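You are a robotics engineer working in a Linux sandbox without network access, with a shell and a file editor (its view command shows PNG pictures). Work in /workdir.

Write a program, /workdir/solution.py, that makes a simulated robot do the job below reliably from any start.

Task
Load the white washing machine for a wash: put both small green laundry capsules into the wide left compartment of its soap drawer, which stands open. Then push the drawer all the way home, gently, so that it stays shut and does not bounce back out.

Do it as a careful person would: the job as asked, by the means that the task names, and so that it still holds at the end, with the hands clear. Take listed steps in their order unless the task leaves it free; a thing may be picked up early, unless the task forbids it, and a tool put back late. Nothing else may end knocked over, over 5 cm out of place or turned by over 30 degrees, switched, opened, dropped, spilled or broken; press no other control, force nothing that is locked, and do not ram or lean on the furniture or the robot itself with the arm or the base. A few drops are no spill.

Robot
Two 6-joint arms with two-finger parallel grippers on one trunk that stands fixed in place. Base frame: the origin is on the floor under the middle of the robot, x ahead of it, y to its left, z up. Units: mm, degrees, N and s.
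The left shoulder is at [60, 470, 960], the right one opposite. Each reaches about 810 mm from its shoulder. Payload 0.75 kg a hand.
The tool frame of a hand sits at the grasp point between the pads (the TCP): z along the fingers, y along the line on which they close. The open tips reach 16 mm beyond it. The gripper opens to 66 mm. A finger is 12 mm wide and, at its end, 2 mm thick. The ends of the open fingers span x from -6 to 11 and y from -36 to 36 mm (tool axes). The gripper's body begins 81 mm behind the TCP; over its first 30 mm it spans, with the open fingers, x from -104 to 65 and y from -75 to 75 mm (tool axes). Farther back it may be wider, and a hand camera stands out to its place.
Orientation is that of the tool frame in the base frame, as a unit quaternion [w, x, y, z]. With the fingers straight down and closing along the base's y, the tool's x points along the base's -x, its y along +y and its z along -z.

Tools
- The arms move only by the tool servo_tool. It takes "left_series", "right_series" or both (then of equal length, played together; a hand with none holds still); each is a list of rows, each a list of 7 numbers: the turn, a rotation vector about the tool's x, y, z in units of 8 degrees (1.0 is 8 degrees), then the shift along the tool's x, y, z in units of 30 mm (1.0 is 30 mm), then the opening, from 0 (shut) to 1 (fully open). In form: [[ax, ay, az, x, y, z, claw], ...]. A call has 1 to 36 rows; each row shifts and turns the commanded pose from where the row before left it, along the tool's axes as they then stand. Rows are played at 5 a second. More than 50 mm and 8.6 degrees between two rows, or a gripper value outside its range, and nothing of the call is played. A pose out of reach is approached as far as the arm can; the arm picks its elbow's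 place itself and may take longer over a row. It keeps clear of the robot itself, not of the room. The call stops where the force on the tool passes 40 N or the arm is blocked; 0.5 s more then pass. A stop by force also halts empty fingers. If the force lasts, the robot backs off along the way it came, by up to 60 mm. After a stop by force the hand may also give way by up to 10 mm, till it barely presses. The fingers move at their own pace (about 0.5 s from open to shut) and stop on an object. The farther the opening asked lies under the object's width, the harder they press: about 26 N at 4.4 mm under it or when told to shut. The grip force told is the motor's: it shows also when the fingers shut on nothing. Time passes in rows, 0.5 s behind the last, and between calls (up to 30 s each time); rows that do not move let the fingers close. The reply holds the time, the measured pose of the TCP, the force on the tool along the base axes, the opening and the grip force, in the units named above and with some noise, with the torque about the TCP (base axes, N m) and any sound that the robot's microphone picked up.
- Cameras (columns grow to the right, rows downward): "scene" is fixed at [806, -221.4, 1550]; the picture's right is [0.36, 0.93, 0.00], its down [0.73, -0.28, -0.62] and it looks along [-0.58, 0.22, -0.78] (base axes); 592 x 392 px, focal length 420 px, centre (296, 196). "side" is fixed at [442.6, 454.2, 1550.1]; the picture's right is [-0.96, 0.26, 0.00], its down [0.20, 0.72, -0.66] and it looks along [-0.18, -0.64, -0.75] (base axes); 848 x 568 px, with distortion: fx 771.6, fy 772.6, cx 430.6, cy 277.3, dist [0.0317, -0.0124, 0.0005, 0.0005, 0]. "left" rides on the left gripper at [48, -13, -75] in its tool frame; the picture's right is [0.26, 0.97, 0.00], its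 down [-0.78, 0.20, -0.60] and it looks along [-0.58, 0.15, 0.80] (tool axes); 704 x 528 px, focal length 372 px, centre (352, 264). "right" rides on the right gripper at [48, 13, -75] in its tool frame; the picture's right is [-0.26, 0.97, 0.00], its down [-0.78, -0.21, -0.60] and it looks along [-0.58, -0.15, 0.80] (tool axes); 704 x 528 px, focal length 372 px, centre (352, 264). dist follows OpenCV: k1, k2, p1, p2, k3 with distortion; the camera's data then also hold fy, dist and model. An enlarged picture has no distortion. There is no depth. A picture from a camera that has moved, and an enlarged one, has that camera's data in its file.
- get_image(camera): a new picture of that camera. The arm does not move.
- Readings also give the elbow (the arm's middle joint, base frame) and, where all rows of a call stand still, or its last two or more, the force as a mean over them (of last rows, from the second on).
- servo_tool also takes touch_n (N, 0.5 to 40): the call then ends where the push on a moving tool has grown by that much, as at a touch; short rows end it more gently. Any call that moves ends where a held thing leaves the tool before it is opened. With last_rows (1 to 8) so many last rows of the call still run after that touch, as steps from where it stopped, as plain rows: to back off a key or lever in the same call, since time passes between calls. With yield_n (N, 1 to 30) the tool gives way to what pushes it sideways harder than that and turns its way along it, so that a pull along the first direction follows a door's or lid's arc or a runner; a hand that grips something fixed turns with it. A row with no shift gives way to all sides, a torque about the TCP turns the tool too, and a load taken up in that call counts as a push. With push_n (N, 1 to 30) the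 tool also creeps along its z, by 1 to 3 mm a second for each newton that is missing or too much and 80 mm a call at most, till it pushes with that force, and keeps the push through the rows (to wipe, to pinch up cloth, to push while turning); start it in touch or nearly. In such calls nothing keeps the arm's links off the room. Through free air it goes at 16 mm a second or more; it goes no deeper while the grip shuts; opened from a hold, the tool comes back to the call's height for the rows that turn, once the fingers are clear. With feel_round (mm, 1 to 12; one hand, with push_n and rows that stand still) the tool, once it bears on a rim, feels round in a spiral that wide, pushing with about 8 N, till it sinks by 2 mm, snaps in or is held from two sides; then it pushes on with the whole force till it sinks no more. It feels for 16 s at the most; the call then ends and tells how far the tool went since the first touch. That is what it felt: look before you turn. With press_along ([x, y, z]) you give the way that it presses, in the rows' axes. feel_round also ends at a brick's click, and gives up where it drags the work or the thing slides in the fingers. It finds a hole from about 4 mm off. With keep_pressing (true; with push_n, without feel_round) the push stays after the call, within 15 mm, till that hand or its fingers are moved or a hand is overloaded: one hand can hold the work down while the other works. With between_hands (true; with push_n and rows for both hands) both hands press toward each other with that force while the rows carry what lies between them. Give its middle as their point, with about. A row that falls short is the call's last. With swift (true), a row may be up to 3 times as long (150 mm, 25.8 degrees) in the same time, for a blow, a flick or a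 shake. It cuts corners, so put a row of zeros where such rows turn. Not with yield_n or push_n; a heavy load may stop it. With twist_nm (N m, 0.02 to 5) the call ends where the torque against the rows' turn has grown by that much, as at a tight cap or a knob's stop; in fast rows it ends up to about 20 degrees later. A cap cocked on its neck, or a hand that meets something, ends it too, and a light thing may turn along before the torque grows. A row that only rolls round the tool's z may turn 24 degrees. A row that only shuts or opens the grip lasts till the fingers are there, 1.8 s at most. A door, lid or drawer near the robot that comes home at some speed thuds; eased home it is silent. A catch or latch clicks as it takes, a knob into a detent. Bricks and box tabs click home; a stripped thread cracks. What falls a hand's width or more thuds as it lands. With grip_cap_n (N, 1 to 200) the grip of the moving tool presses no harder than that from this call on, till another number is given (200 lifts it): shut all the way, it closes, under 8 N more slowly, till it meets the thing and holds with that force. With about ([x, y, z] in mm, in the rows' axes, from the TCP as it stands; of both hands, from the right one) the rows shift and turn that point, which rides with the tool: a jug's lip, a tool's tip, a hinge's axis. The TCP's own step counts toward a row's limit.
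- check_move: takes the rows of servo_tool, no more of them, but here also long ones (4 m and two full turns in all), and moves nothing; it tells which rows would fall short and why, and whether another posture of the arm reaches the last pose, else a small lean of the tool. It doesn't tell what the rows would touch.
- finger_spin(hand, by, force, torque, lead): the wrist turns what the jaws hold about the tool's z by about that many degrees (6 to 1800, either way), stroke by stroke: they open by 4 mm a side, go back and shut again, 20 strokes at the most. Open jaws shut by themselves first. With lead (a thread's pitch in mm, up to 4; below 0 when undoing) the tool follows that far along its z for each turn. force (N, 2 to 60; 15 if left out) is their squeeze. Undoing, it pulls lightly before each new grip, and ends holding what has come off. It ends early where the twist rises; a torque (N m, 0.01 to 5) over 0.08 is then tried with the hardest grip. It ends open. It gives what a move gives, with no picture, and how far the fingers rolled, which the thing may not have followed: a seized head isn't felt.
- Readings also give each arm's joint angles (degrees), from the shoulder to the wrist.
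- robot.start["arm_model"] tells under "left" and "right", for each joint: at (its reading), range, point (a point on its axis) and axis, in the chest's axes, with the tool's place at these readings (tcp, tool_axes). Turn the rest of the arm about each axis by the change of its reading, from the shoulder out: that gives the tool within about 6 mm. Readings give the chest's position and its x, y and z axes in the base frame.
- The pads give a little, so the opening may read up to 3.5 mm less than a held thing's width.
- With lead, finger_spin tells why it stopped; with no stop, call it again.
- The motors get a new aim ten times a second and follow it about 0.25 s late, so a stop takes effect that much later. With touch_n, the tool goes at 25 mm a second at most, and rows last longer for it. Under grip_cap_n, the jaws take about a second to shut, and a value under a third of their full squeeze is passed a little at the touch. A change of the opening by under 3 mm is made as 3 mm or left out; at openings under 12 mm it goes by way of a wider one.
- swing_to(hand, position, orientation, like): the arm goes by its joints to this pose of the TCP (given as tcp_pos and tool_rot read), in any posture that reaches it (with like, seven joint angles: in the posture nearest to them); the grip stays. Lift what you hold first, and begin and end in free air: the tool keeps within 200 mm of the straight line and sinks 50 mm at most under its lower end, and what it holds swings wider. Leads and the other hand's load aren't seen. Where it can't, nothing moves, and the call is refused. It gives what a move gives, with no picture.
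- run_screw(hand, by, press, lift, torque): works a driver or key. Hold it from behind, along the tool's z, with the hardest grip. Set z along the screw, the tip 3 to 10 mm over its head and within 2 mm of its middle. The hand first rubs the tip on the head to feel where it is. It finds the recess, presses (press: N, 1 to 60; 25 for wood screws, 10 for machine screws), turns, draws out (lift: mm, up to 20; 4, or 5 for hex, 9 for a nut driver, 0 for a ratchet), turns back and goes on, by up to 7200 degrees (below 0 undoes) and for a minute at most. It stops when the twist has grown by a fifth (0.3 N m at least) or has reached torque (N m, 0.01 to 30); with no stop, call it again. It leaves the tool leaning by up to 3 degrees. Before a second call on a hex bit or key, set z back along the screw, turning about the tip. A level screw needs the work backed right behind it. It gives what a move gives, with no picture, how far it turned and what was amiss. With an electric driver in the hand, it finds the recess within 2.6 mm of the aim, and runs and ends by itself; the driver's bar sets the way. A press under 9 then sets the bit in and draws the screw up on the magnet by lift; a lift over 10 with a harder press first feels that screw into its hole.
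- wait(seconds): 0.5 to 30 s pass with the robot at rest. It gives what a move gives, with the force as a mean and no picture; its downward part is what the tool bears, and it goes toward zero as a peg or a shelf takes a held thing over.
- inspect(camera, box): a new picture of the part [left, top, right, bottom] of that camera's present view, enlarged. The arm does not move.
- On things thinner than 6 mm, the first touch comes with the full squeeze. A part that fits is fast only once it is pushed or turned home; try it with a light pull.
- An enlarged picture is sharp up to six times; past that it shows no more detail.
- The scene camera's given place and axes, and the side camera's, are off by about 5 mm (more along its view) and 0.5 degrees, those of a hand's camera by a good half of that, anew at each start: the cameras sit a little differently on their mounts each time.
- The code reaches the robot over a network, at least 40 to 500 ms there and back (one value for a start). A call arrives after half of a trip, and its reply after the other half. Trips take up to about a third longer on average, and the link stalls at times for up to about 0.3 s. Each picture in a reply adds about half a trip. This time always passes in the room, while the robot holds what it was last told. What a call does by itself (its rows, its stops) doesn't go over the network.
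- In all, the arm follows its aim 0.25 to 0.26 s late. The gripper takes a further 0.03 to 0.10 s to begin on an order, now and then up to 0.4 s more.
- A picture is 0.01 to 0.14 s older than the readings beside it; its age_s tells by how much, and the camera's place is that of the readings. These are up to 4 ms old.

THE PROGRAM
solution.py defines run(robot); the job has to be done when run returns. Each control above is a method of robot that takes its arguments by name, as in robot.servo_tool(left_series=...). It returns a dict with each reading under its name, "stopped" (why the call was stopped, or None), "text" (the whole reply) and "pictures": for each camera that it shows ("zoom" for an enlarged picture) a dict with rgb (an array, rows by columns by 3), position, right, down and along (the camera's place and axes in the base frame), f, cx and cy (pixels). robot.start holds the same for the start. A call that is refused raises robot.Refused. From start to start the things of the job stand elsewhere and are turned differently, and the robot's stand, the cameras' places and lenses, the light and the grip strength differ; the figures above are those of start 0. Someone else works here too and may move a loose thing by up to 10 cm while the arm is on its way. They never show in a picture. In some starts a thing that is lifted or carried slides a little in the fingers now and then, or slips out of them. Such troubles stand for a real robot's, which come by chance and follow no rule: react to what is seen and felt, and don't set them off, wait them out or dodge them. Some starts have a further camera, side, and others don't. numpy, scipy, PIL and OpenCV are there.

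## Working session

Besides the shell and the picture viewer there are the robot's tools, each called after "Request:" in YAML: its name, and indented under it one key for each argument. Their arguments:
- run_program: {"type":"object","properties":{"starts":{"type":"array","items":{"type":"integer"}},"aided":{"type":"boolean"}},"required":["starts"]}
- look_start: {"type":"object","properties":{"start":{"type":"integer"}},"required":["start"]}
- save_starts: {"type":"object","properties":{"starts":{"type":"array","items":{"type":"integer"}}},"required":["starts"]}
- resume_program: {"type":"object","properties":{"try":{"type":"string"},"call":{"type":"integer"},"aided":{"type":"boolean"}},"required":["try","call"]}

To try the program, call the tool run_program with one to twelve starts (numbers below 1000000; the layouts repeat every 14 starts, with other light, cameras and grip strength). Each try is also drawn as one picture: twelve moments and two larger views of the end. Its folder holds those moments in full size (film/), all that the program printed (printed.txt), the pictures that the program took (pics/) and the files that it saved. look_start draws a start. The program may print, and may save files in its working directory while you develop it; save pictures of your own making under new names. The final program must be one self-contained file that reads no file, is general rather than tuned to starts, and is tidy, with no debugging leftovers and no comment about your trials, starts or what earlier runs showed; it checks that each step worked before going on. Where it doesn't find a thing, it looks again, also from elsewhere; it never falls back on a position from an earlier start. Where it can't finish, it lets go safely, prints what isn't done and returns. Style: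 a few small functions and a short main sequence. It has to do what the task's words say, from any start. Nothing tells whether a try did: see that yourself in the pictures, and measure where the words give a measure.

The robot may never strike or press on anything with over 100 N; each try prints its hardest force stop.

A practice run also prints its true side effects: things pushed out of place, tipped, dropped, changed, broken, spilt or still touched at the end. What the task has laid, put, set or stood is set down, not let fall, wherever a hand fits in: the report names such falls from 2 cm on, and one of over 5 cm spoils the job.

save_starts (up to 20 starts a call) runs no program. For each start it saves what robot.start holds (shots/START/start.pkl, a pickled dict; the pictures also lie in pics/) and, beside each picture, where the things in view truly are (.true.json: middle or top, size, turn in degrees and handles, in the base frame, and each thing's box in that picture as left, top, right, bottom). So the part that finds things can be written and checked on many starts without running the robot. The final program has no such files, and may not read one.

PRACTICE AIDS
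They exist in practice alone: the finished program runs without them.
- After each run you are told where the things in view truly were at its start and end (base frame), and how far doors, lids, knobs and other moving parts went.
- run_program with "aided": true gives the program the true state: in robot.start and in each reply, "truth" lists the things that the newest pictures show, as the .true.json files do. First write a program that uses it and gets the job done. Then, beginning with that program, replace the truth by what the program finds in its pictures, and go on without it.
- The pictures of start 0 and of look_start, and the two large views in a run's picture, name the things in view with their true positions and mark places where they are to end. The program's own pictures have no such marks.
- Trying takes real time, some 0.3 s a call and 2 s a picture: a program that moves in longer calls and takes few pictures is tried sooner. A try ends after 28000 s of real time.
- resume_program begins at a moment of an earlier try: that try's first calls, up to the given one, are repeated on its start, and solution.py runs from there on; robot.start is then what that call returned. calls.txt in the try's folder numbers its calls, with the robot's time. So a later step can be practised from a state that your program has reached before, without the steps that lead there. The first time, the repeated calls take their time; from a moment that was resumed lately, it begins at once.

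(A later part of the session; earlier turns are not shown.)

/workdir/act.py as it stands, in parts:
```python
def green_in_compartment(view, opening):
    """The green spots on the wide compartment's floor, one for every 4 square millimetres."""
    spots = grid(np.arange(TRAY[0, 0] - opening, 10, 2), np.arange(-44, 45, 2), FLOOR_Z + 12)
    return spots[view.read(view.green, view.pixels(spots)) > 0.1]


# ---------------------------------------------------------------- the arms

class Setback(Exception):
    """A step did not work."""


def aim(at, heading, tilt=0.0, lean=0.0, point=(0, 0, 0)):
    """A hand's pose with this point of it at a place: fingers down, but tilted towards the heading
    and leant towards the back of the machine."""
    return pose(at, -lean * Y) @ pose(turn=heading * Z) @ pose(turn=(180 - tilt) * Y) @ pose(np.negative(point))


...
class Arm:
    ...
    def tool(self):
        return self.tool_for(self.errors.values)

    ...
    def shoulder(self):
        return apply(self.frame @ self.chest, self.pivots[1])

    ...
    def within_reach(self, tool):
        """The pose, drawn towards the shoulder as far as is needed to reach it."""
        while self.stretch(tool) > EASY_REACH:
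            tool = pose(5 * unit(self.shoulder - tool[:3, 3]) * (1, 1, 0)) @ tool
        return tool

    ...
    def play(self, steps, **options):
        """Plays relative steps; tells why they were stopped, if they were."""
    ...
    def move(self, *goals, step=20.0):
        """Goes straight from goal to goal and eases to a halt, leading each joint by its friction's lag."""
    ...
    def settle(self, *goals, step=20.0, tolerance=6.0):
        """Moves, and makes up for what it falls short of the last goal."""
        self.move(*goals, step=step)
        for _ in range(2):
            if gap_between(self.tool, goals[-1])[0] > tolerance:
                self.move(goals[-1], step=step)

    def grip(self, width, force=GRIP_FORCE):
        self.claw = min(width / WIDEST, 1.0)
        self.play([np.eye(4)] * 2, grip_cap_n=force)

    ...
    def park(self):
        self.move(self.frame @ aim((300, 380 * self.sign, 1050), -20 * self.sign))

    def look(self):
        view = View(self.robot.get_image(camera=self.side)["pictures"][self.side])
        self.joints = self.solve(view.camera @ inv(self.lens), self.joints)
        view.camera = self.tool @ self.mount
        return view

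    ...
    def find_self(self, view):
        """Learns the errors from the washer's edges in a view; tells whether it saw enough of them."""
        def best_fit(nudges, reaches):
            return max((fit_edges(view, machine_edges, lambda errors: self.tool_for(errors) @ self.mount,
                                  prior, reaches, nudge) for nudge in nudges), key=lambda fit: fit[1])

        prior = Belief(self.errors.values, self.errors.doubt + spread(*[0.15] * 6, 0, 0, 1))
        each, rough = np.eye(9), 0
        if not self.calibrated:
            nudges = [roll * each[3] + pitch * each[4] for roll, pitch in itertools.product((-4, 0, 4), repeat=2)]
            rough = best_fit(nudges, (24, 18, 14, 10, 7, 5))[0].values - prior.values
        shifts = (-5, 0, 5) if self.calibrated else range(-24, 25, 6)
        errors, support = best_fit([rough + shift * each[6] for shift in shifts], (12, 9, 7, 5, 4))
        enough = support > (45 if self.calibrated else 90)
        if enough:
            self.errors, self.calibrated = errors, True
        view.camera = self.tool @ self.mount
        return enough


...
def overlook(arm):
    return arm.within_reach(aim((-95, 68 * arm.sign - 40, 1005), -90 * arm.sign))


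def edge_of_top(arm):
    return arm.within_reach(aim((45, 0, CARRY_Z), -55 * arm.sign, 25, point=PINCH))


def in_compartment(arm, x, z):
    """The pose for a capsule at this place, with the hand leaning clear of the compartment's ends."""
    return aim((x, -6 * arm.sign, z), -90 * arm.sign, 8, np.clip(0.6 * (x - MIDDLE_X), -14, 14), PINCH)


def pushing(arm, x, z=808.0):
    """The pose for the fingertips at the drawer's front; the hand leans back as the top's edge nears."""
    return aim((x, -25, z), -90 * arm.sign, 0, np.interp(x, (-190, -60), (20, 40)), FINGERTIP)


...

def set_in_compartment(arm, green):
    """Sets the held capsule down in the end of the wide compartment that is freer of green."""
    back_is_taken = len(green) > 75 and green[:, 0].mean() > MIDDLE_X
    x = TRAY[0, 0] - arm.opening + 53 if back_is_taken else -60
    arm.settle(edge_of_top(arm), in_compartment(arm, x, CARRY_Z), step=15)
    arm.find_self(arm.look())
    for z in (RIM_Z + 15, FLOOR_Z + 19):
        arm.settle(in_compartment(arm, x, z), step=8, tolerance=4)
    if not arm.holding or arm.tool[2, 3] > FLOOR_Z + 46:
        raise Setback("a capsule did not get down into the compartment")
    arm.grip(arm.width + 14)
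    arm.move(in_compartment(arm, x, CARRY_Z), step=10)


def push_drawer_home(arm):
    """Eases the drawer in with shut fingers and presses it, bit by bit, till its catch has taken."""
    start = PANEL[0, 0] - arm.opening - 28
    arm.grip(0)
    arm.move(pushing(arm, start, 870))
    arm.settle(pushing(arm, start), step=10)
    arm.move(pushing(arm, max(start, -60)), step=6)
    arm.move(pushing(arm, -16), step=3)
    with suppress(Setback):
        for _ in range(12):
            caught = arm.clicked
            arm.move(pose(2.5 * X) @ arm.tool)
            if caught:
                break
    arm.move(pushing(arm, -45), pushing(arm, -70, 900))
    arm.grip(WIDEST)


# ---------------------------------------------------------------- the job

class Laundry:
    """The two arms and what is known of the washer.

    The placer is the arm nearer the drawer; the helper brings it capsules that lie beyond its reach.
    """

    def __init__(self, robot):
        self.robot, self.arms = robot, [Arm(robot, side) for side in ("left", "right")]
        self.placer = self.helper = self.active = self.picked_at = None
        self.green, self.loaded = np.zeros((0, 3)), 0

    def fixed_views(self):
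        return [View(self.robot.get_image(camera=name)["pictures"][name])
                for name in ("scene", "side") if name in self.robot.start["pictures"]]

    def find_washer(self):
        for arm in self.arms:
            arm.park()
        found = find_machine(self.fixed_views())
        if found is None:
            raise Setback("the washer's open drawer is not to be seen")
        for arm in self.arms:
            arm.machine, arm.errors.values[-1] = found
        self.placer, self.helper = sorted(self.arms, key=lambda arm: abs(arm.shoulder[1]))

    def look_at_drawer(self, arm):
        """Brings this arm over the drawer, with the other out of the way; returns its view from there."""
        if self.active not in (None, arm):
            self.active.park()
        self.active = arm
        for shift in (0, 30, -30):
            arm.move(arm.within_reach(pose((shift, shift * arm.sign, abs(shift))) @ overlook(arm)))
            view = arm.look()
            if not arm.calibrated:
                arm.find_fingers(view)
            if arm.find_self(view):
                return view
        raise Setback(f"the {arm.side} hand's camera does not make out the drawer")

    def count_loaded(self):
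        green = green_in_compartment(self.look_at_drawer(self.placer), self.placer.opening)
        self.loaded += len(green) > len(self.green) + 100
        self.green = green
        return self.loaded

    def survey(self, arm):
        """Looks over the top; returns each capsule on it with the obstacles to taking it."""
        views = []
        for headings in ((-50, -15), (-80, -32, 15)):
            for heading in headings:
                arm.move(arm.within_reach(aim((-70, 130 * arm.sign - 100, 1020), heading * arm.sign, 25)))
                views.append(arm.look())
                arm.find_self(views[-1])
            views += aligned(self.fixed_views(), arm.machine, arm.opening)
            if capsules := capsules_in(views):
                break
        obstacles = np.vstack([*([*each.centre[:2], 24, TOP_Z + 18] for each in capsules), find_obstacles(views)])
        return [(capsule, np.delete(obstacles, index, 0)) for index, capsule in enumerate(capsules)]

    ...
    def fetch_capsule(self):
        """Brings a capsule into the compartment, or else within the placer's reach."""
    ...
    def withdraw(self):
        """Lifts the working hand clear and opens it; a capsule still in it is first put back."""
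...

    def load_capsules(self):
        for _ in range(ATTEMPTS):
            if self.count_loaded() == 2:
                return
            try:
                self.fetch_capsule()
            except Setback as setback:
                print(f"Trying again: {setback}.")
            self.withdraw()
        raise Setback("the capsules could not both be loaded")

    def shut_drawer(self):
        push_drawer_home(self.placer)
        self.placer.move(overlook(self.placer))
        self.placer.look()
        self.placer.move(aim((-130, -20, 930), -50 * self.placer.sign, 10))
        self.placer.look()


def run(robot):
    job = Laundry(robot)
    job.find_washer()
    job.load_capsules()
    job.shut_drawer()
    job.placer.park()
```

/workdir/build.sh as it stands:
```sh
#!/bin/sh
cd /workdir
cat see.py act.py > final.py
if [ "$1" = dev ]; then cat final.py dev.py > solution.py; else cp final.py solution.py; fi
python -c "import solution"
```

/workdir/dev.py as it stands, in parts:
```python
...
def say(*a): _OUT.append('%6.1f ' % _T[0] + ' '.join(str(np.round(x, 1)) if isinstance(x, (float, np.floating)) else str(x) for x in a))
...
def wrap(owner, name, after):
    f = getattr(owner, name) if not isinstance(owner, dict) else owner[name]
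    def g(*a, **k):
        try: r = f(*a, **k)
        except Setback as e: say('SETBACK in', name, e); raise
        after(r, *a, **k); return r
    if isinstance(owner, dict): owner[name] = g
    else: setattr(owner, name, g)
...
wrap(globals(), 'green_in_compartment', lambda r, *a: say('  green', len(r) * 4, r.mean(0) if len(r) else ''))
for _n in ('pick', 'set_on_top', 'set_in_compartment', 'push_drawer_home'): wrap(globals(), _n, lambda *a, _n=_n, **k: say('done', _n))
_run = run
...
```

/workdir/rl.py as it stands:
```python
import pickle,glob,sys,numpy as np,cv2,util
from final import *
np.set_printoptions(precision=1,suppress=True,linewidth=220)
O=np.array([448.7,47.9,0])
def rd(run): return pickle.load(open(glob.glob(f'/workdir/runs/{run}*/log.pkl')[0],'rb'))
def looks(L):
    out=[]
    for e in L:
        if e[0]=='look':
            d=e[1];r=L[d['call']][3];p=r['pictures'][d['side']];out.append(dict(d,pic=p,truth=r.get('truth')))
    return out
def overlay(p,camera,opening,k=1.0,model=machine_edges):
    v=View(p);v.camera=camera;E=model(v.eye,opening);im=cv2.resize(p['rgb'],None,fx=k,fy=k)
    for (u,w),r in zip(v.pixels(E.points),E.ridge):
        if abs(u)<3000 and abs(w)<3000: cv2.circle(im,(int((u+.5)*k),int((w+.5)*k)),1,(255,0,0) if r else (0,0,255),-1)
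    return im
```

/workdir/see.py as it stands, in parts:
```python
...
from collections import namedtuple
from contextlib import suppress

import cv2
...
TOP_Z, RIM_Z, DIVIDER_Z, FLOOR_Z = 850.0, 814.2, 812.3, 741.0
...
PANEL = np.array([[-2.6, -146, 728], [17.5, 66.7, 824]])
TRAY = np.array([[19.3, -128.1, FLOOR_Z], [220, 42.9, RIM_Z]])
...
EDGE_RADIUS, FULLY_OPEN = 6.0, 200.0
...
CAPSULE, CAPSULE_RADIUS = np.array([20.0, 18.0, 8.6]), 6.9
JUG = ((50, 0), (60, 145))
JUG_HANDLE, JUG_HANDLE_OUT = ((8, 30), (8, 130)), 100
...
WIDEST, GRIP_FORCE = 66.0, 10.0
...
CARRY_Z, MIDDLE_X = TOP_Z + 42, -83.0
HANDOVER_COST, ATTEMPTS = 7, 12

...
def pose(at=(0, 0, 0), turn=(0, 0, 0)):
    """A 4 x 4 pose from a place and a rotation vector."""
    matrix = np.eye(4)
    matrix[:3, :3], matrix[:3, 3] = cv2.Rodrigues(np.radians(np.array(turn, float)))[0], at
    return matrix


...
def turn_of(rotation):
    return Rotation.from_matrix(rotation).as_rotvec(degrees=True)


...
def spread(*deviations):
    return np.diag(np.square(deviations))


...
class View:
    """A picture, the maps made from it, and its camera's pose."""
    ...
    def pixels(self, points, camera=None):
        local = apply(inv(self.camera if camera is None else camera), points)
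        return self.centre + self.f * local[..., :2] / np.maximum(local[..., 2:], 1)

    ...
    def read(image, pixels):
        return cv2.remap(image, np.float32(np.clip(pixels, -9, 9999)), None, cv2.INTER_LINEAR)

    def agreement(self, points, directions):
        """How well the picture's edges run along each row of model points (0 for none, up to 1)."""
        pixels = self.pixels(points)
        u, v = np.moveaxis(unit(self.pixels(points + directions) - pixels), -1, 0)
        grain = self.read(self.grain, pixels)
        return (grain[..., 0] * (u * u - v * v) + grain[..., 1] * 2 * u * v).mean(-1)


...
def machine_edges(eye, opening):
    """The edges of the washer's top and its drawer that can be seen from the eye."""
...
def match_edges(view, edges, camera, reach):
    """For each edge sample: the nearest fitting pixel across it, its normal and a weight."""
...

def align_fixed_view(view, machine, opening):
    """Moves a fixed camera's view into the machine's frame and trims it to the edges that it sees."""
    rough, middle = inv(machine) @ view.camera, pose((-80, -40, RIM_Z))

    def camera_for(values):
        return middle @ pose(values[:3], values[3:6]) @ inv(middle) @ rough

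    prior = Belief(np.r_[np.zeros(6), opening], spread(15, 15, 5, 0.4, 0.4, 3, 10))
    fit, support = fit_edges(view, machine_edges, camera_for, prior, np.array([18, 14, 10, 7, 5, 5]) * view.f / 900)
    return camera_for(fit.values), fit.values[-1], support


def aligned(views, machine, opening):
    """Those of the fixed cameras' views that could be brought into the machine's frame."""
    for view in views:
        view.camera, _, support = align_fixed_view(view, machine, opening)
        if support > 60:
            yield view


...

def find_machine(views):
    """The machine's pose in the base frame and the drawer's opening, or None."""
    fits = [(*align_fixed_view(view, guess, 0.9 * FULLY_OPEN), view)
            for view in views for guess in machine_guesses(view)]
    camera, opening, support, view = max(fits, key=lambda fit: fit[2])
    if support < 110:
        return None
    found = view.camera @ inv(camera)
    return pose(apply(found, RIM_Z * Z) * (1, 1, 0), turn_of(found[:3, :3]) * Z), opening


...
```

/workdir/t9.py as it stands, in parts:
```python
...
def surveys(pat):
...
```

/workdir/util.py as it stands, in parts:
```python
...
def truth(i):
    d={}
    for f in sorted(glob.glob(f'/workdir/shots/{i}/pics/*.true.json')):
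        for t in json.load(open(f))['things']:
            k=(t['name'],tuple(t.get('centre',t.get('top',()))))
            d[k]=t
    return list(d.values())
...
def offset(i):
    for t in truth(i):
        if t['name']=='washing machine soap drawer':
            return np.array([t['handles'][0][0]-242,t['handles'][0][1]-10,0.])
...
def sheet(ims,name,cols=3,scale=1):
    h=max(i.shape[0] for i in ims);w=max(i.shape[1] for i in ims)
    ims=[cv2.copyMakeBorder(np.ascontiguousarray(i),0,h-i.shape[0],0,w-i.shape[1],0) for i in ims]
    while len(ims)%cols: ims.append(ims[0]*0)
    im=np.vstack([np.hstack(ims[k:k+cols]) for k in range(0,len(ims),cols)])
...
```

Request:
resume_program:
  try: "008_start6"
  call: 93

```text
start 6: the program ran to its end; ended at 225 s after 18 calls; force stops 1, the hardest at 42 N; side effects: washer drawer is still touched; picture: runs/010_start6/film.png
truly, at the start (base frame, mm): laundry capsule middle [615.0, 102.0, 859.0], turned 132.0 degrees; washing machine soap drawer inside top [370.0, 99.0, 741.0], turned -90.0 degrees; laundry capsule middle [559.0, -95.0, 859.0], turned 1.0 degrees; washing machine soap drawer middle [347.0, 55.0, 770.0], slid to 180.0 (shut 0.0, open 200.0); powder scale tare button middle [524.0, 325.0, 869.0], slid to -0.0 (shut 0.0, open 2.0); washing machine program dial middle [436.0, -125.0, 776.0], turned to 0.0 degrees (shut 0.0, open 315.0); tumble dryer start button middle [424.0, 245.0, 760.0], slid to -0.0 (shut 0.0, open 2.0); tumble dryer power button middle [424.0, 350.0, 760.0], slid to -0.0 (shut 0.0, open 2.0); measuring jug middle [674.0, -60.0, 922.0], turned -90.0 degrees; powder scale middle [610.0, 380.0, 859.0], turned -90.0 degrees
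truly, at the end (base frame, mm): washing machine soap drawer middle [527.0, 55.0, 770.0], slid to -0.0 (shut 0.0, open 200.0); washing machine program dial middle [436.0, -125.0, 776.0], turned to 0.0 degrees (shut 0.0, open 315.0); monday lid middle [371.0, -479.0, 857.0], turned to -0.0 degrees (shut 0.0, open 100.0); tuesday lid middle [371.0, -510.0, 857.0], turned to -0.0 degrees (shut 0.0, open 100.0); wednesday lid middle [371.0, -541.0, 857.0], turned to -0.0 degrees (shut 0.0, open 100.0); powder scale tare button middle [524.0, 325.0, 869.0], slid to -0.0 (shut 0.0, open 2.0); thursday lid middle [371.0, -572.0, 857.0], turned to -0.0 degrees (shut 0.0, open 100.0); measuring jug middle [674.0, -60.0, 922.0], turned -90.0 degrees; pill organiser middle [375.0, -572.0, 845.0], turned -90.0 degrees; friday lid middle [371.0, -603.0, 857.0], turned to -0.0 degrees (shut 0.0, open 100.0); calcium tablet middle [465.0, -559.0, 842.0], turned -90.0 degrees; saturday lid middle [371.0, -634.0, 857.0], turned to -0.0 degrees (shut 0.0, open 100.0); washing machine start button middle [444.0, -385.0, 760.0], slid to -0.0 (shut 0.0, open 2.0); pill dish middle [485.0, -550.0, 842.0], turned -90.0 degrees; washing machine power button middle [444.0, -280.0, 760.0], slid to -0.0 (shut 0.0, open 2.0); sunday lid middle [371.0, -665.0, 857.0], turned to -0.0 degrees (shut 0.0, open 100.0)
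truly, parts that move: washing machine soap drawer slides from 0 (shut) to 200 (open) mm: 180 at the start, -0 to 180 on the way, -0 at the end; powder scale tare button slides from 0 (shut) to 2 (open) mm: -0 at the start, -0 to -0 on the way, -0 at the end; washing machine program dial turns from 0 (shut) to 315 (open) degrees: 0 at the start, 0 to 0 on the way, 0 at the end; tumble dryer start button slides from 0 (shut) to 2 (open) mm: -0 at the start, -0 to -0 on the way, -0 at the end; tumble dryer power button slides from 0 (shut) to 2 (open) mm: -0 at the start, -0 to -0 on the way, -0 at the end; monday lid turns from 0 (shut) to 100 (open) degrees: -0 at the start, -0 to -0 on the way, -0 at the end; tuesday lid turns from 0 (shut) to 100 (open) degrees: -0 at the start, -0 to -0 on the way, -0 at the end; wednesday lid turns from 0 (shut) to 100 (open) degrees: -0 at the start, -0 to -0 on the way, -0 at the end
```

```bash
cd /workdir && cat runs/010*/out.txt
```

```text
206.9 [423.0, 75.1, 815.4] [-11.4, 14.1, 4.0] 19  []
207.8 [425.3, 76.0, 815.2] [-10.5, 12.3, 5.0] 17  []
208.8 [427.6, 76.8, 815.5] [-7.6, 7.0, 4.5] 11  []
209.8 [430.4, 78.3, 815.4] [-6.7, 6.0, 4.4] 10  []
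210.7 [433.1, 80.2, 815.4] [-8.2, 6.3, 3.9] 11  []
211.7 [434.0, 79.8, 815.3] [-9.3, 4.7, 6.0] 12  []
212.7 [434.3, 79.7, 815.2] [-13.1, 7.2, 6.3] 16  []
213.6 [434.4, 80.1, 815.2] [-13.7, 5.2, 7.5] 16  []
214.6 [434.8, 80.1, 815.1] [-15.9, 3.8, 7.3] 18  []
215.6 [435.5, 79.8, 815.1] [-17.5, 3.4, 9.0] 20  []
216.6 [435.9, 79.8, 815.1] [-18.8, 0.7, 9.4] 21  []
217.5 [437.5, 79.8, 815.0] [-19.7, 3.3, 8.4] 22  ['heard: click']
218.5 [437.8, 79.8, 814.9] [-22.2, 2.9, 9.5] 24  []
219.5 [437.9, 79.7, 814.9] [-26.9, 6.0, 12.7] 30  []
220.5 [438.3, 79.9, 814.8] [-28.8, 4.7, 13.8] 32  []
221.4 [438.4, 79.8, 814.7] [-30.7, 1.8, 14.5] 34  []
222.4 [438.5, 79.8, 814.6] [-31.1, 1.2, 15.0] 35  []
223.4 [438.5, 79.7, 814.5] [-36.1, 4.4, 16.7] 40  []
224.5 [437.1, 79.3, 814.0] [-1.5, 1.3, -0.3] 2 stopped in row 1 (le []
```

```bash
cd /workdir && cat > t10.py <<'E'
from rl import *
def scan(view,which):
    out=[]
    for o in np.arange(-4,200,2):
        E=machine_edges(view.eye,o);m=E.sliding
        found,across,w=match_edges(view,E,view.camera,3)
        out.append((view.agreement(E.points[m][None],E.directions[m])[0], w[m].mean(), w.sum()))
    return np.array(out)
for run in ('008_start1','008_start2','008_start4','008_start5','008_start6','008_start9'):
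    s,L=rd(run);K=looks(L)
    for d in K[-3:]:
        v=View(d['pic']);v.camera=d['camera'];S=scan(v,0);line=run
        for k in range(3):
            s=S[:,k];pk=np.where(s==maximum_filter(s,5))[0];pk=pk[np.argsort(-s[pk])][:3]
            line+=' | '+' '.join(f'{2*p-4}:{s[p]:.2f}' for p in pk)
        print(line)
E
python t10.py
```

```text
008_start1 | 180:0.56 188:0.52 168:0.37 | 180:0.56 12:0.36 162:0.35 | 180:195.95 190:184.22 162:172.02
008_start1 | 14:0.75 -4:0.69 60:0.64 | 100:0.65 58:0.63 72:0.61 | 100:126.57 58:122.74 72:120.29
008_start1 | 4:0.82 20:0.55 80:0.49 | 4:0.84 124:0.48 20:0.41 | 6:149.78 124:133.75 80:123.21
008_start2 | 180:0.54 186:0.48 166:0.31 | 178:0.58 188:0.32 160:0.31 | 180:186.87 188:168.86 160:155.30
008_start2 | 16:0.72 -4:0.64 104:0.56 | 104:0.52 2:0.51 62:0.43 | 104:99.35 62:88.01 76:87.79
008_start2 | 2:0.76 16:0.51 80:0.29 | 0:0.74 80:0.27 18:0.27 | 0:115.05 80:100.53 124:95.01
008_start4 | 180:0.56 188:0.51 168:0.36 | 180:0.54 162:0.37 188:0.33 | 180:194.83 190:183.95 162:174.23
008_start4 | 16:0.70 -4:0.69 60:0.65 | 72:0.60 100:0.59 58:0.57 | 100:110.76 72:110.43 58:107.29
008_start4 | 4:0.86 82:0.50 126:0.46 | 4:0.82 124:0.41 80:0.39 | 6:159.21 124:140.08 80:136.37
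008_start5 | 178:0.58 188:0.50 166:0.36 | 178:0.61 162:0.36 12:0.32 | 178:197.75 188:177.96 162:171.03
008_start5 | 16:0.76 -4:0.70 60:0.65 | 58:0.64 16:0.64 100:0.60 | 58:124.28 16:123.50 100:119.63
008_start5 | 4:0.86 82:0.50 126:0.46 | 6:0.82 126:0.46 82:0.42 | 6:159.00 126:137.07 82:132.16
008_start6 | 180:0.57 188:0.49 166:0.36 | 180:0.57 162:0.36 12:0.32 | 180:199.57 188:176.91 162:176.45
008_start6 | 16:0.76 -4:0.66 58:0.64 | 60:0.63 16:0.61 74:0.54 | 60:125.71 16:123.14 74:115.15
008_start6 | 4:0.87 80:0.58 124:0.46 | 4:0.81 124:0.44 80:0.43 | 6:158.17 124:138.68 80:138.01
008_start9 | 180:0.53 186:0.48 168:0.35 | 180:0.59 12:0.36 162:0.35 | 180:199.18 188:183.23 162:173.25
008_start9 | 16:0.75 60:0.65 -4:0.62 | 16:0.63 60:0.63 74:0.59 | 16:124.21 60:124.05 78:119.43
008_start9 | 4:0.86 82:0.60 126:0.44 | 4:0.76 82:0.49 124:0.45 | 6:142.56 82:132.57 124:128.53
```

```bash
cd /workdir && cat > t11.py <<'E'
from t9 import *
ims=[];seen=set()
for i,vs,t,T in surveys('008*'):
    if i in seen: continue
    seen.add(i);row=[]
    for v in vs[:4]:
        rgb=v.pic['rgb'];c=v.pixels(t['jug']+[0,-10,0]);s=v.f/norm(t['jug']-v.eye)*140
        M=np.array([[300/(2*s),0,0],[0,300/(2*s),0]]);M[:,2]=150-M[0,0]*c
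        row.append(cv2.warpAffine(rgb,M,(300,300),flags=cv2.INTER_CUBIC))
    ims+=row+[row[0]*0]*(4-len(row))
util.sheet(ims[:20],'a',4,1)
for i in range(14):
    o=O+util.offset(i);T=util.truth(i)
    print(i,util.offset(i)[:2],[(t['name'][-7:],(np.array(t['centre'])-o)[:2].round().tolist(),t.get('turn_deg',t.get('yaw_deg'))) for t in T if t['name'] in('laundry capsule','measuring jug')])
print([t for t in T if t['name']=='measuring jug'])
E
python t11.py
```

```text
0 [0. 0.] [('capsule', [112.0, -57.0], None), ('capsule', [95.0, -251.0], None)]
1 [50. 50.] [('capsule', [119.0, -161.0], None), ('capsule', [71.0, -283.0], None)]
2 [   0. -100.] [('capsule', [226.0, -82.0], None), ('capsule', [97.0, -251.0], None)]
3 [50. 50.] [('capsule', [126.0, -39.0], None), ('capsule', [70.0, -166.0], None)]
4 [ 0. 50.] [('capsule', [183.0, -15.0], None), ('capsule', [145.0, -236.0], None), ('ing jug', [301.0, -95.0], None)]
5 [  0. 100.] [('capsule', [154.0, -27.0], None), ('capsule', [106.0, -247.0], None), ('ing jug', [223.0, -158.0], None)]
6 [ 0. 50.] [('capsule', [166.0, 4.0], None), ('capsule', [110.0, -193.0], None), ('ing jug', [225.0, -158.0], None)]
7 [  0. 100.] [('capsule', [230.0, -15.0], None), ('capsule', [60.0, -163.0], None), ('ing jug', [301.0, -198.0], None)]
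8 [ 0. 50.] [('capsule', [133.0, 28.0], None), ('capsule', [44.0, -111.0], None), ('ing jug', [246.0, -158.0], None)]
9 [  0. 200.] [('capsule', [255.0, 0.0], None), ('capsule', [215.0, -180.0], None)]
10 [0. 0.] [('capsule', [199.0, 30.0], None), ('capsule', [68.0, -195.0], None), ('ing jug', [225.0, -158.0], None)]
11 [  0. 100.] [('capsule', [198.0, 17.0], None), ('capsule', [95.0, -194.0], None)]
12 [ 0. 50.] [('capsule', [103.0, 17.0], None), ('capsule', [52.0, -166.0], None), ('ing jug', [213.0, -158.0], None)]
13 [ 0. 50.] [('capsule', [175.0, 11.0], None), ('capsule', [128.0, -168.0], None)]
[]
```

View /workdir/v/a.png

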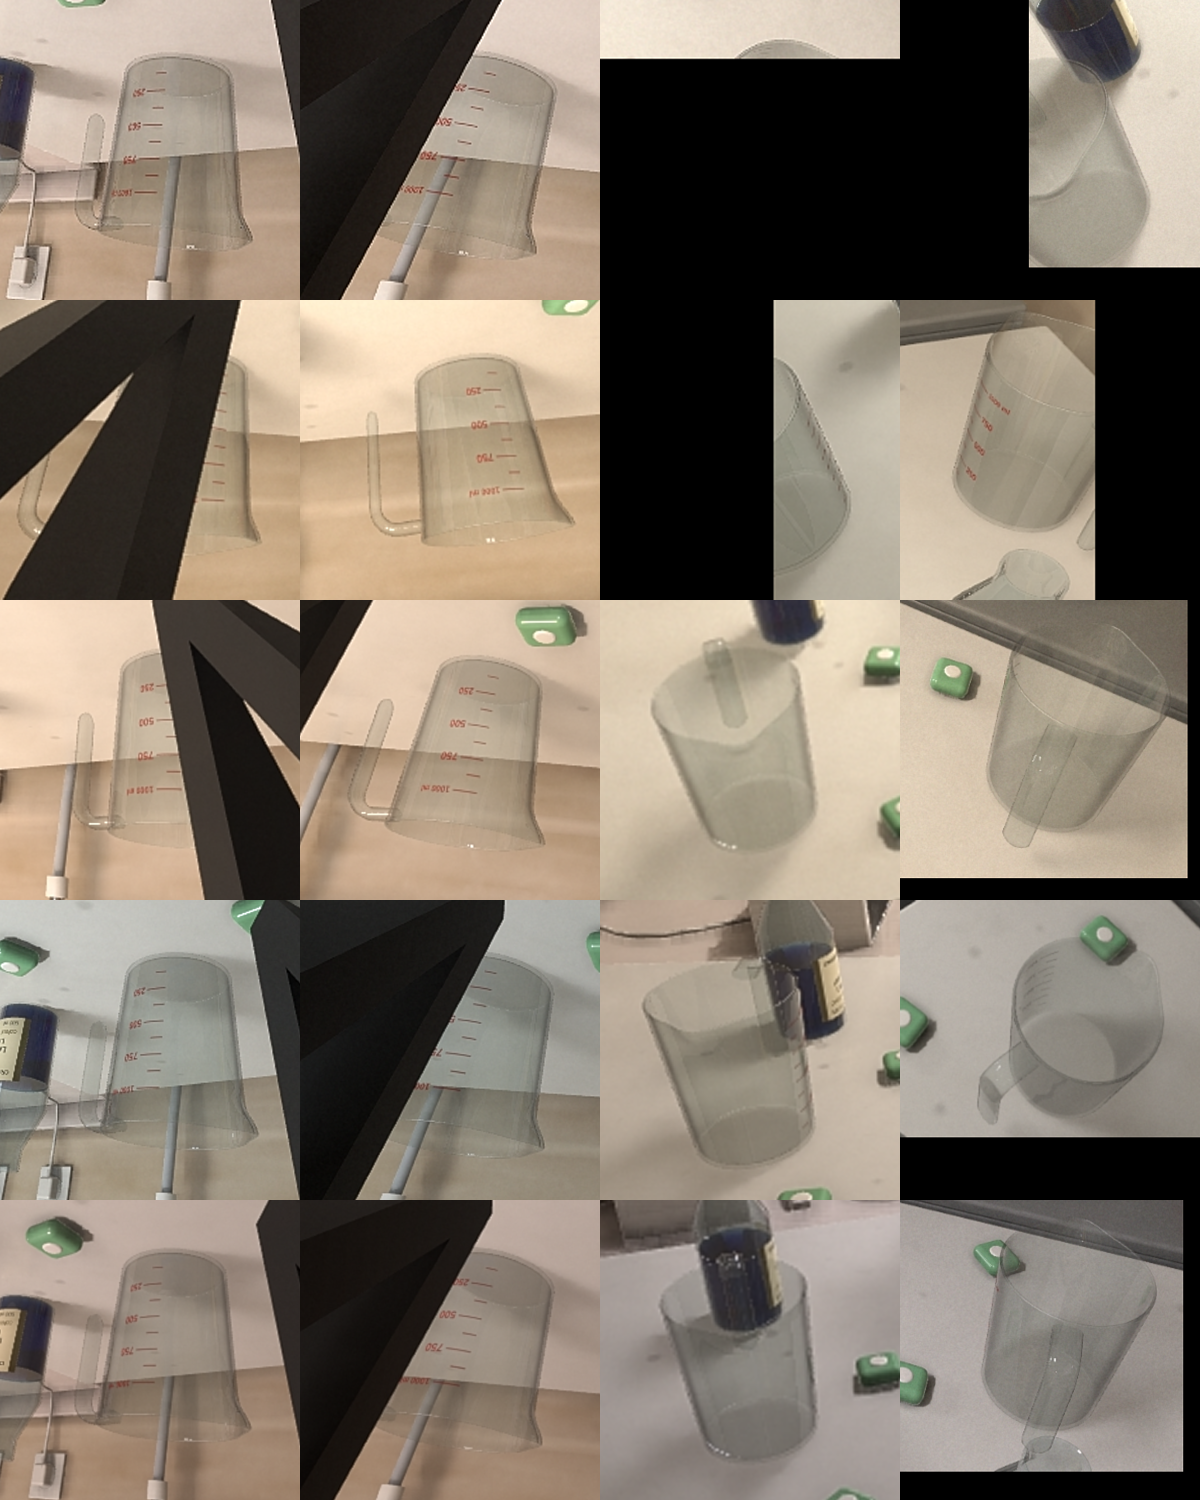

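```bash
cd /workdir && cp act.py act_v1.py && cp see.py see_v1.py && python - <<'E'
import re
def sub(path, pairs):
    s=open(path).read()
    for a,b in pairs:
        assert s.count(a)==1,(a,s.count(a))
        s=s.replace(a,b)
    open(path,'w').write(s)
sub('see.py',[
('''def align_fixed_view(view, machine, opening):
    """Moves a fixed camera's view into the machine's frame and trims it to the edges that it sees."""
''','''def align(view, machine, opening, tilt_doubt=0.4):
    """Fits a view to the washer: its camera's pose in the machine's frame, the opening, and their support."""
'''),
('spread(15, 15, 5, 0.4, 0.4, 3, 10)','spread(15, 15, 5, tilt_doubt, tilt_doubt, 3, 10)'),
('view.camera, _, support = align_fixed_view(','view.camera, _, support = align('),
('def find_machine(views):','def find_machine(views, tilt_doubt):'),
('align_fixed_view(view, guess, 0.9 * FULLY_OPEN), view)','align(view, guess, 0.9 * FULLY_OPEN, tilt_doubt), view)'),
('JUG = ((50, 0), (60, 145))','JUG = ((48, 0), (57, 143))'),
('HANDOVER_COST, ATTEMPTS = 7, 12','HANDOVER_COST, ATTEMPTS = 7, 14'),
('from contextlib import suppress\n','from contextlib import suppress\n'),
])
s=open('act.py').read()
tail=s[s.index('    def load_capsules(self):'):]
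push=s[s.index('def set_in_compartment'):s.index('# ---------------------------------------------------------------- the job')]
sub('act.py',[
('''-44, 45, 2), FLOOR_Z + 12)
    return spots[view.read(view.green, view.pixels(spots)) > 0.1]
''','''-44, 45, 2), FLOOR_Z + 12)
    return spots[view.read(view.green, view.pixels(spots)) > 0.1]


def drawer_opening(view):
    """How far the drawer stands out, in a view of the washer's front."""
    def agreement(opening):
        edges = machine_edges(view.eye, opening)
        return view.agreement(edges.points[None, edges.sliding], edges.directions[edges.sliding])[0]

    return max(np.arange(0, FULLY_OPEN, 2), key=agreement)
'''),
('- opening, 10, 2)','- opening, 26, 2)'),
('(45 if self.calibrated else 90)','(35 if self.calibrated else 90)'),
('''    return arm.within_reach(aim((-95, 68 * arm.sign - 40, 1005), -90 * arm.sign))
''','''    """The pose for looking into the wide compartment or, for a first look, at the whole drawer."""
    return aim((-95, 28 * arm.sign if arm.calibrated else 68 * arm.sign - 40, 1005), -90 * arm.sign)
'''),
('def pushing(arm, x, z=808.0):','def pushing(arm, x, z=806.0):'),
(push,'''def set_in_compartment(arm, green):
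    """Sets the held capsule down in the end of the wide compartment that is freer of green."""
    ends = np.array([-60, TRAY[0, 0] - arm.opening + 53])
    crowding = (abs(green[:, :1] - ends) < 22).sum(0)
    x, bed = ends[crowding.argmin()], FLOOR_Z + 16 * (crowding.min() > 75)
    arm.settle(edge_of_top(arm), in_compartment(arm, x, CARRY_Z), step=15)
    arm.find_self(arm.look())
    for z in (RIM_Z + 15, bed + 19):
        arm.settle(in_compartment(arm, x, z), step=8, tolerance=4)
    if not arm.holding or arm.tool[2, 3] > RIM_Z - 15:
        raise Setback("a capsule did not get down into the compartment")
    arm.grip(arm.width + 14)
    arm.move(in_compartment(arm, x, CARRY_Z), step=10)


def press_till_click(arm, stride):
    """Presses the drawer stride by stride, once more after its catch clicks; tells whether that did.

    The strides slant towards the shoulder, where the joints' friction takes least of the force allowed.
    """
    step, caught = pose(arm.tool[:3, :3].T @ (1, 0.6 * arm.sign, 0.15) * stride), arm.clicked
    for _ in range(int(60 / stride)):
        if arm.play([step]) or caught:
            break
        caught = arm.clicked
    return caught or arm.clicked


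def push_drawer_home(arm, stride):
    """Eases the drawer in with shut fingers and presses it home; tells whether its catch clicked."""
    start = PANEL[0, 0] - arm.opening - 28
    arm.grip(0)
    arm.move(pushing(arm, start, 870))
    arm.settle(pushing(arm, start), step=10)
    arm.move(pushing(arm, -60), step=6)
    arm.move(pushing(arm, -14), step=3)
    caught = press_till_click(arm, stride)
    arm.move(pushing(arm, -45), pushing(arm, -70, 900))
    return caught


def looks_shut(arm):
    arm.grip(WIDEST)
    arm.move(aim((-130, -20, 930), -50 * arm.sign, 10))
    return drawer_opening(arm.look()) <= 10


'''),
('''    def find_washer(self):
        for arm in self.arms:
            arm.park()
        found = find_machine(self.fixed_views())
        if found is None:
''','''    def hand_views(self):
        for arm in self.arms:
            for y in (260, 60):
                arm.move(arm.within_reach(aim((330, y * arm.sign, 1060), -80 * arm.sign)))
                yield arm.look()
            arm.park()

    def find_washer(self):
        for arm in self.arms:
            arm.park()
        found = find_machine(self.fixed_views(), 0.4) or find_machine(self.hand_views(), 3)
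        if found is None:
'''),
('''key=lambda arm: abs(arm.shoulder[1]))
''','''key=lambda arm: abs(arm.shoulder[1]))
        self.active = self.placer
'''),
('if self.active not in (None, arm):','if self.active is not arm:'),
('''        self.placer = self.helper = self.active = self.picked_at = None
        self.green, self.loaded = np.zeros((0, 3)), 0
''','''        self.placer = self.helper = self.active = self.arms[0]
        self.green, self.loaded, self.picked_at = np.zeros((0, 3)), 0, None
'''),
('''        views = []
        for headings in ((-50, -15), (-80, -32, 15)):
            for heading in headings:
                arm.move(arm.within_reach(aim((-70, 130 * arm.sign - 100, 1020), heading * arm.sign, 25)))
''','''        views = []
        for glances in (((-50, 25), (-20 - 20 * arm.sign, 50), (-15, 25)), ((15, 25), (-32, 10), (-80, 25))):
            for heading, tilt in glances:
                arm.move(arm.within_reach(aim((-70, 130 * arm.sign - 100, 1020), heading * arm.sign, tilt)))
'''),
(tail,'''    def load_capsules(self):
        for _ in range(ATTEMPTS):
            try:
                self.withdraw()
                if self.count_loaded() == 2:
                    return
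                self.fetch_capsule()
            except Setback as setback:
                print(f"Trying again: {setback}.")
        raise Setback("the attempts at loading ran out")

    def shut_drawer(self):
        caught = False
        for stride in (2.5, 5, 10):
            try:
                caught |= push_drawer_home(self.placer, stride)
                if looks_shut(self.placer) and caught:
                    return
            except Setback as setback:
                print(f"Trying again: {setback}.")
                self.placer.move(pose(-30 * X) @ self.placer.tool)
                self.withdraw()
        raise Setback("its catch does not hold the drawer")


def run(robot):
    job = Laundry(robot)
    try:
        job.find_washer()
        job.load_capsules()
        job.shut_drawer()
        print("Done: both capsules are in the wide compartment and the drawer is shut.")
    except (Setback, robot.Refused) as trouble:
        print(f"Not done: {2 - job.loaded} of the capsules still to load, the drawer still to shut ({trouble}).")
    with suppress(Setback, robot.Refused):
        job.withdraw()
        job.active.park()
'''),
])
sub('dev.py',[("for _n in ('pick',","wrap(globals(), 'drawer_opening', lambda r, *a: say('  drawer_opening', r))\nfor _n in ('pick',")])
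E
./build.sh dev && cat > t12.py <<'E'
from rl import *
for d in sorted(glob.glob('runs/00[78]*')):
    i=int(d.split('start')[1]);s,L=rd(d[5:]);K=looks(L);seen=set();o=O+util.offset(i%14)
    for k in K:
        if k['side'] in seen: continue
        seen.add(k['side']);v=View(k['pic']);f=find_machine([v],3)
        print(d,k['side'],f and ((f[0][:3,3]-o).round(),turn_of(f[0][:3,:3])[2].round(1),round(f[1])))
E
python t12.py
```

```text
Traceback (most recent call last):
  File "/workdir/t12.py", line 3, in <module>
    i=int(d.split('start')[1]);s,L=rd(d[5:]);K=looks(L);seen=set();o=O+util.offset(i%14)
                                   ~~^^^^^^^
  File "/workdir/rl.py", line 5, in rd
    def rd(run): return pickle.load(open(glob.glob(f'/workdir/runs/{run}*/log.pkl')[0],'rb'))
                        ~~~~~~~~~~~^^^^^^^^^^^^^^^^^^^^^^^^^^^^^^^^^^^^^^^^^^^^^^^^^^^^^^^^^^
EOFError: Ran out of input
```

```bash
cd /workdir && sed -i "s/runs\/00\[78\]\*/runs\/008*/" t12.py && python t12.py; ls -la runs/007*/log.pkl runs/008*/log.pkl; df -h /workdir | tail -1
```

```text
runs/008_start1 left (array([-1., -7.,  0.]), np.float64(-1.0), 181)
runs/008_start1 right (array([-12.,   3.,   0.]), np.float64(-0.1), 179)
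runs/008_start2 right None
runs/008_start4 left (array([-12.,   6.,   0.]), np.float64(-0.3), 178)
runs/008_start4 right (array([-12.,  -0.,   0.]), np.float64(1.8), 179)
runs/008_start5 left (array([-1., -2.,  0.]), np.float64(0.5), 178)
runs/008_start5 right (array([-2., 16.,  0.]), np.float64(-0.0), 180)
runs/008_start6 left (array([-11.,  -0.,   0.]), np.float64(-0.3), 179)
runs/008_start6 right (array([-6.,  1.,  0.]), np.float64(0.2), 180)
runs/008_start9 left (array([-13.,  -5.,   0.]), np.float64(4.5), 174)
-rw-r--r-- 1 agent agent  7664081 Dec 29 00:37 runs/007_start0/log.pkl
-rw-r--r-- 1 agent agent  7662395 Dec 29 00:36 runs/007_start8/log.pkl
-rw-r--r-- 1 agent agent 54616867 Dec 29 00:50 runs/008_start1/log.pkl
-rw-r--r-- 1 agent agent 27890236 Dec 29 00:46 runs/008_start2/log.pkl
-rw-r--r-- 1 agent agent 43518819 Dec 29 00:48 runs/008_start4/log.pkl
-rw-r--r-- 1 agent agent 41292501 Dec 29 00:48 runs/008_start5/log.pkl
-rw-r--r-- 1 agent agent 41298845 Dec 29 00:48 runs/008_start6/log.pkl
-rw-r--r-- 1 agent agent 27942447 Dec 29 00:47 runs/008_start9/log.pkl
/dev/vda        252G  2.1G   80G   3% /
```

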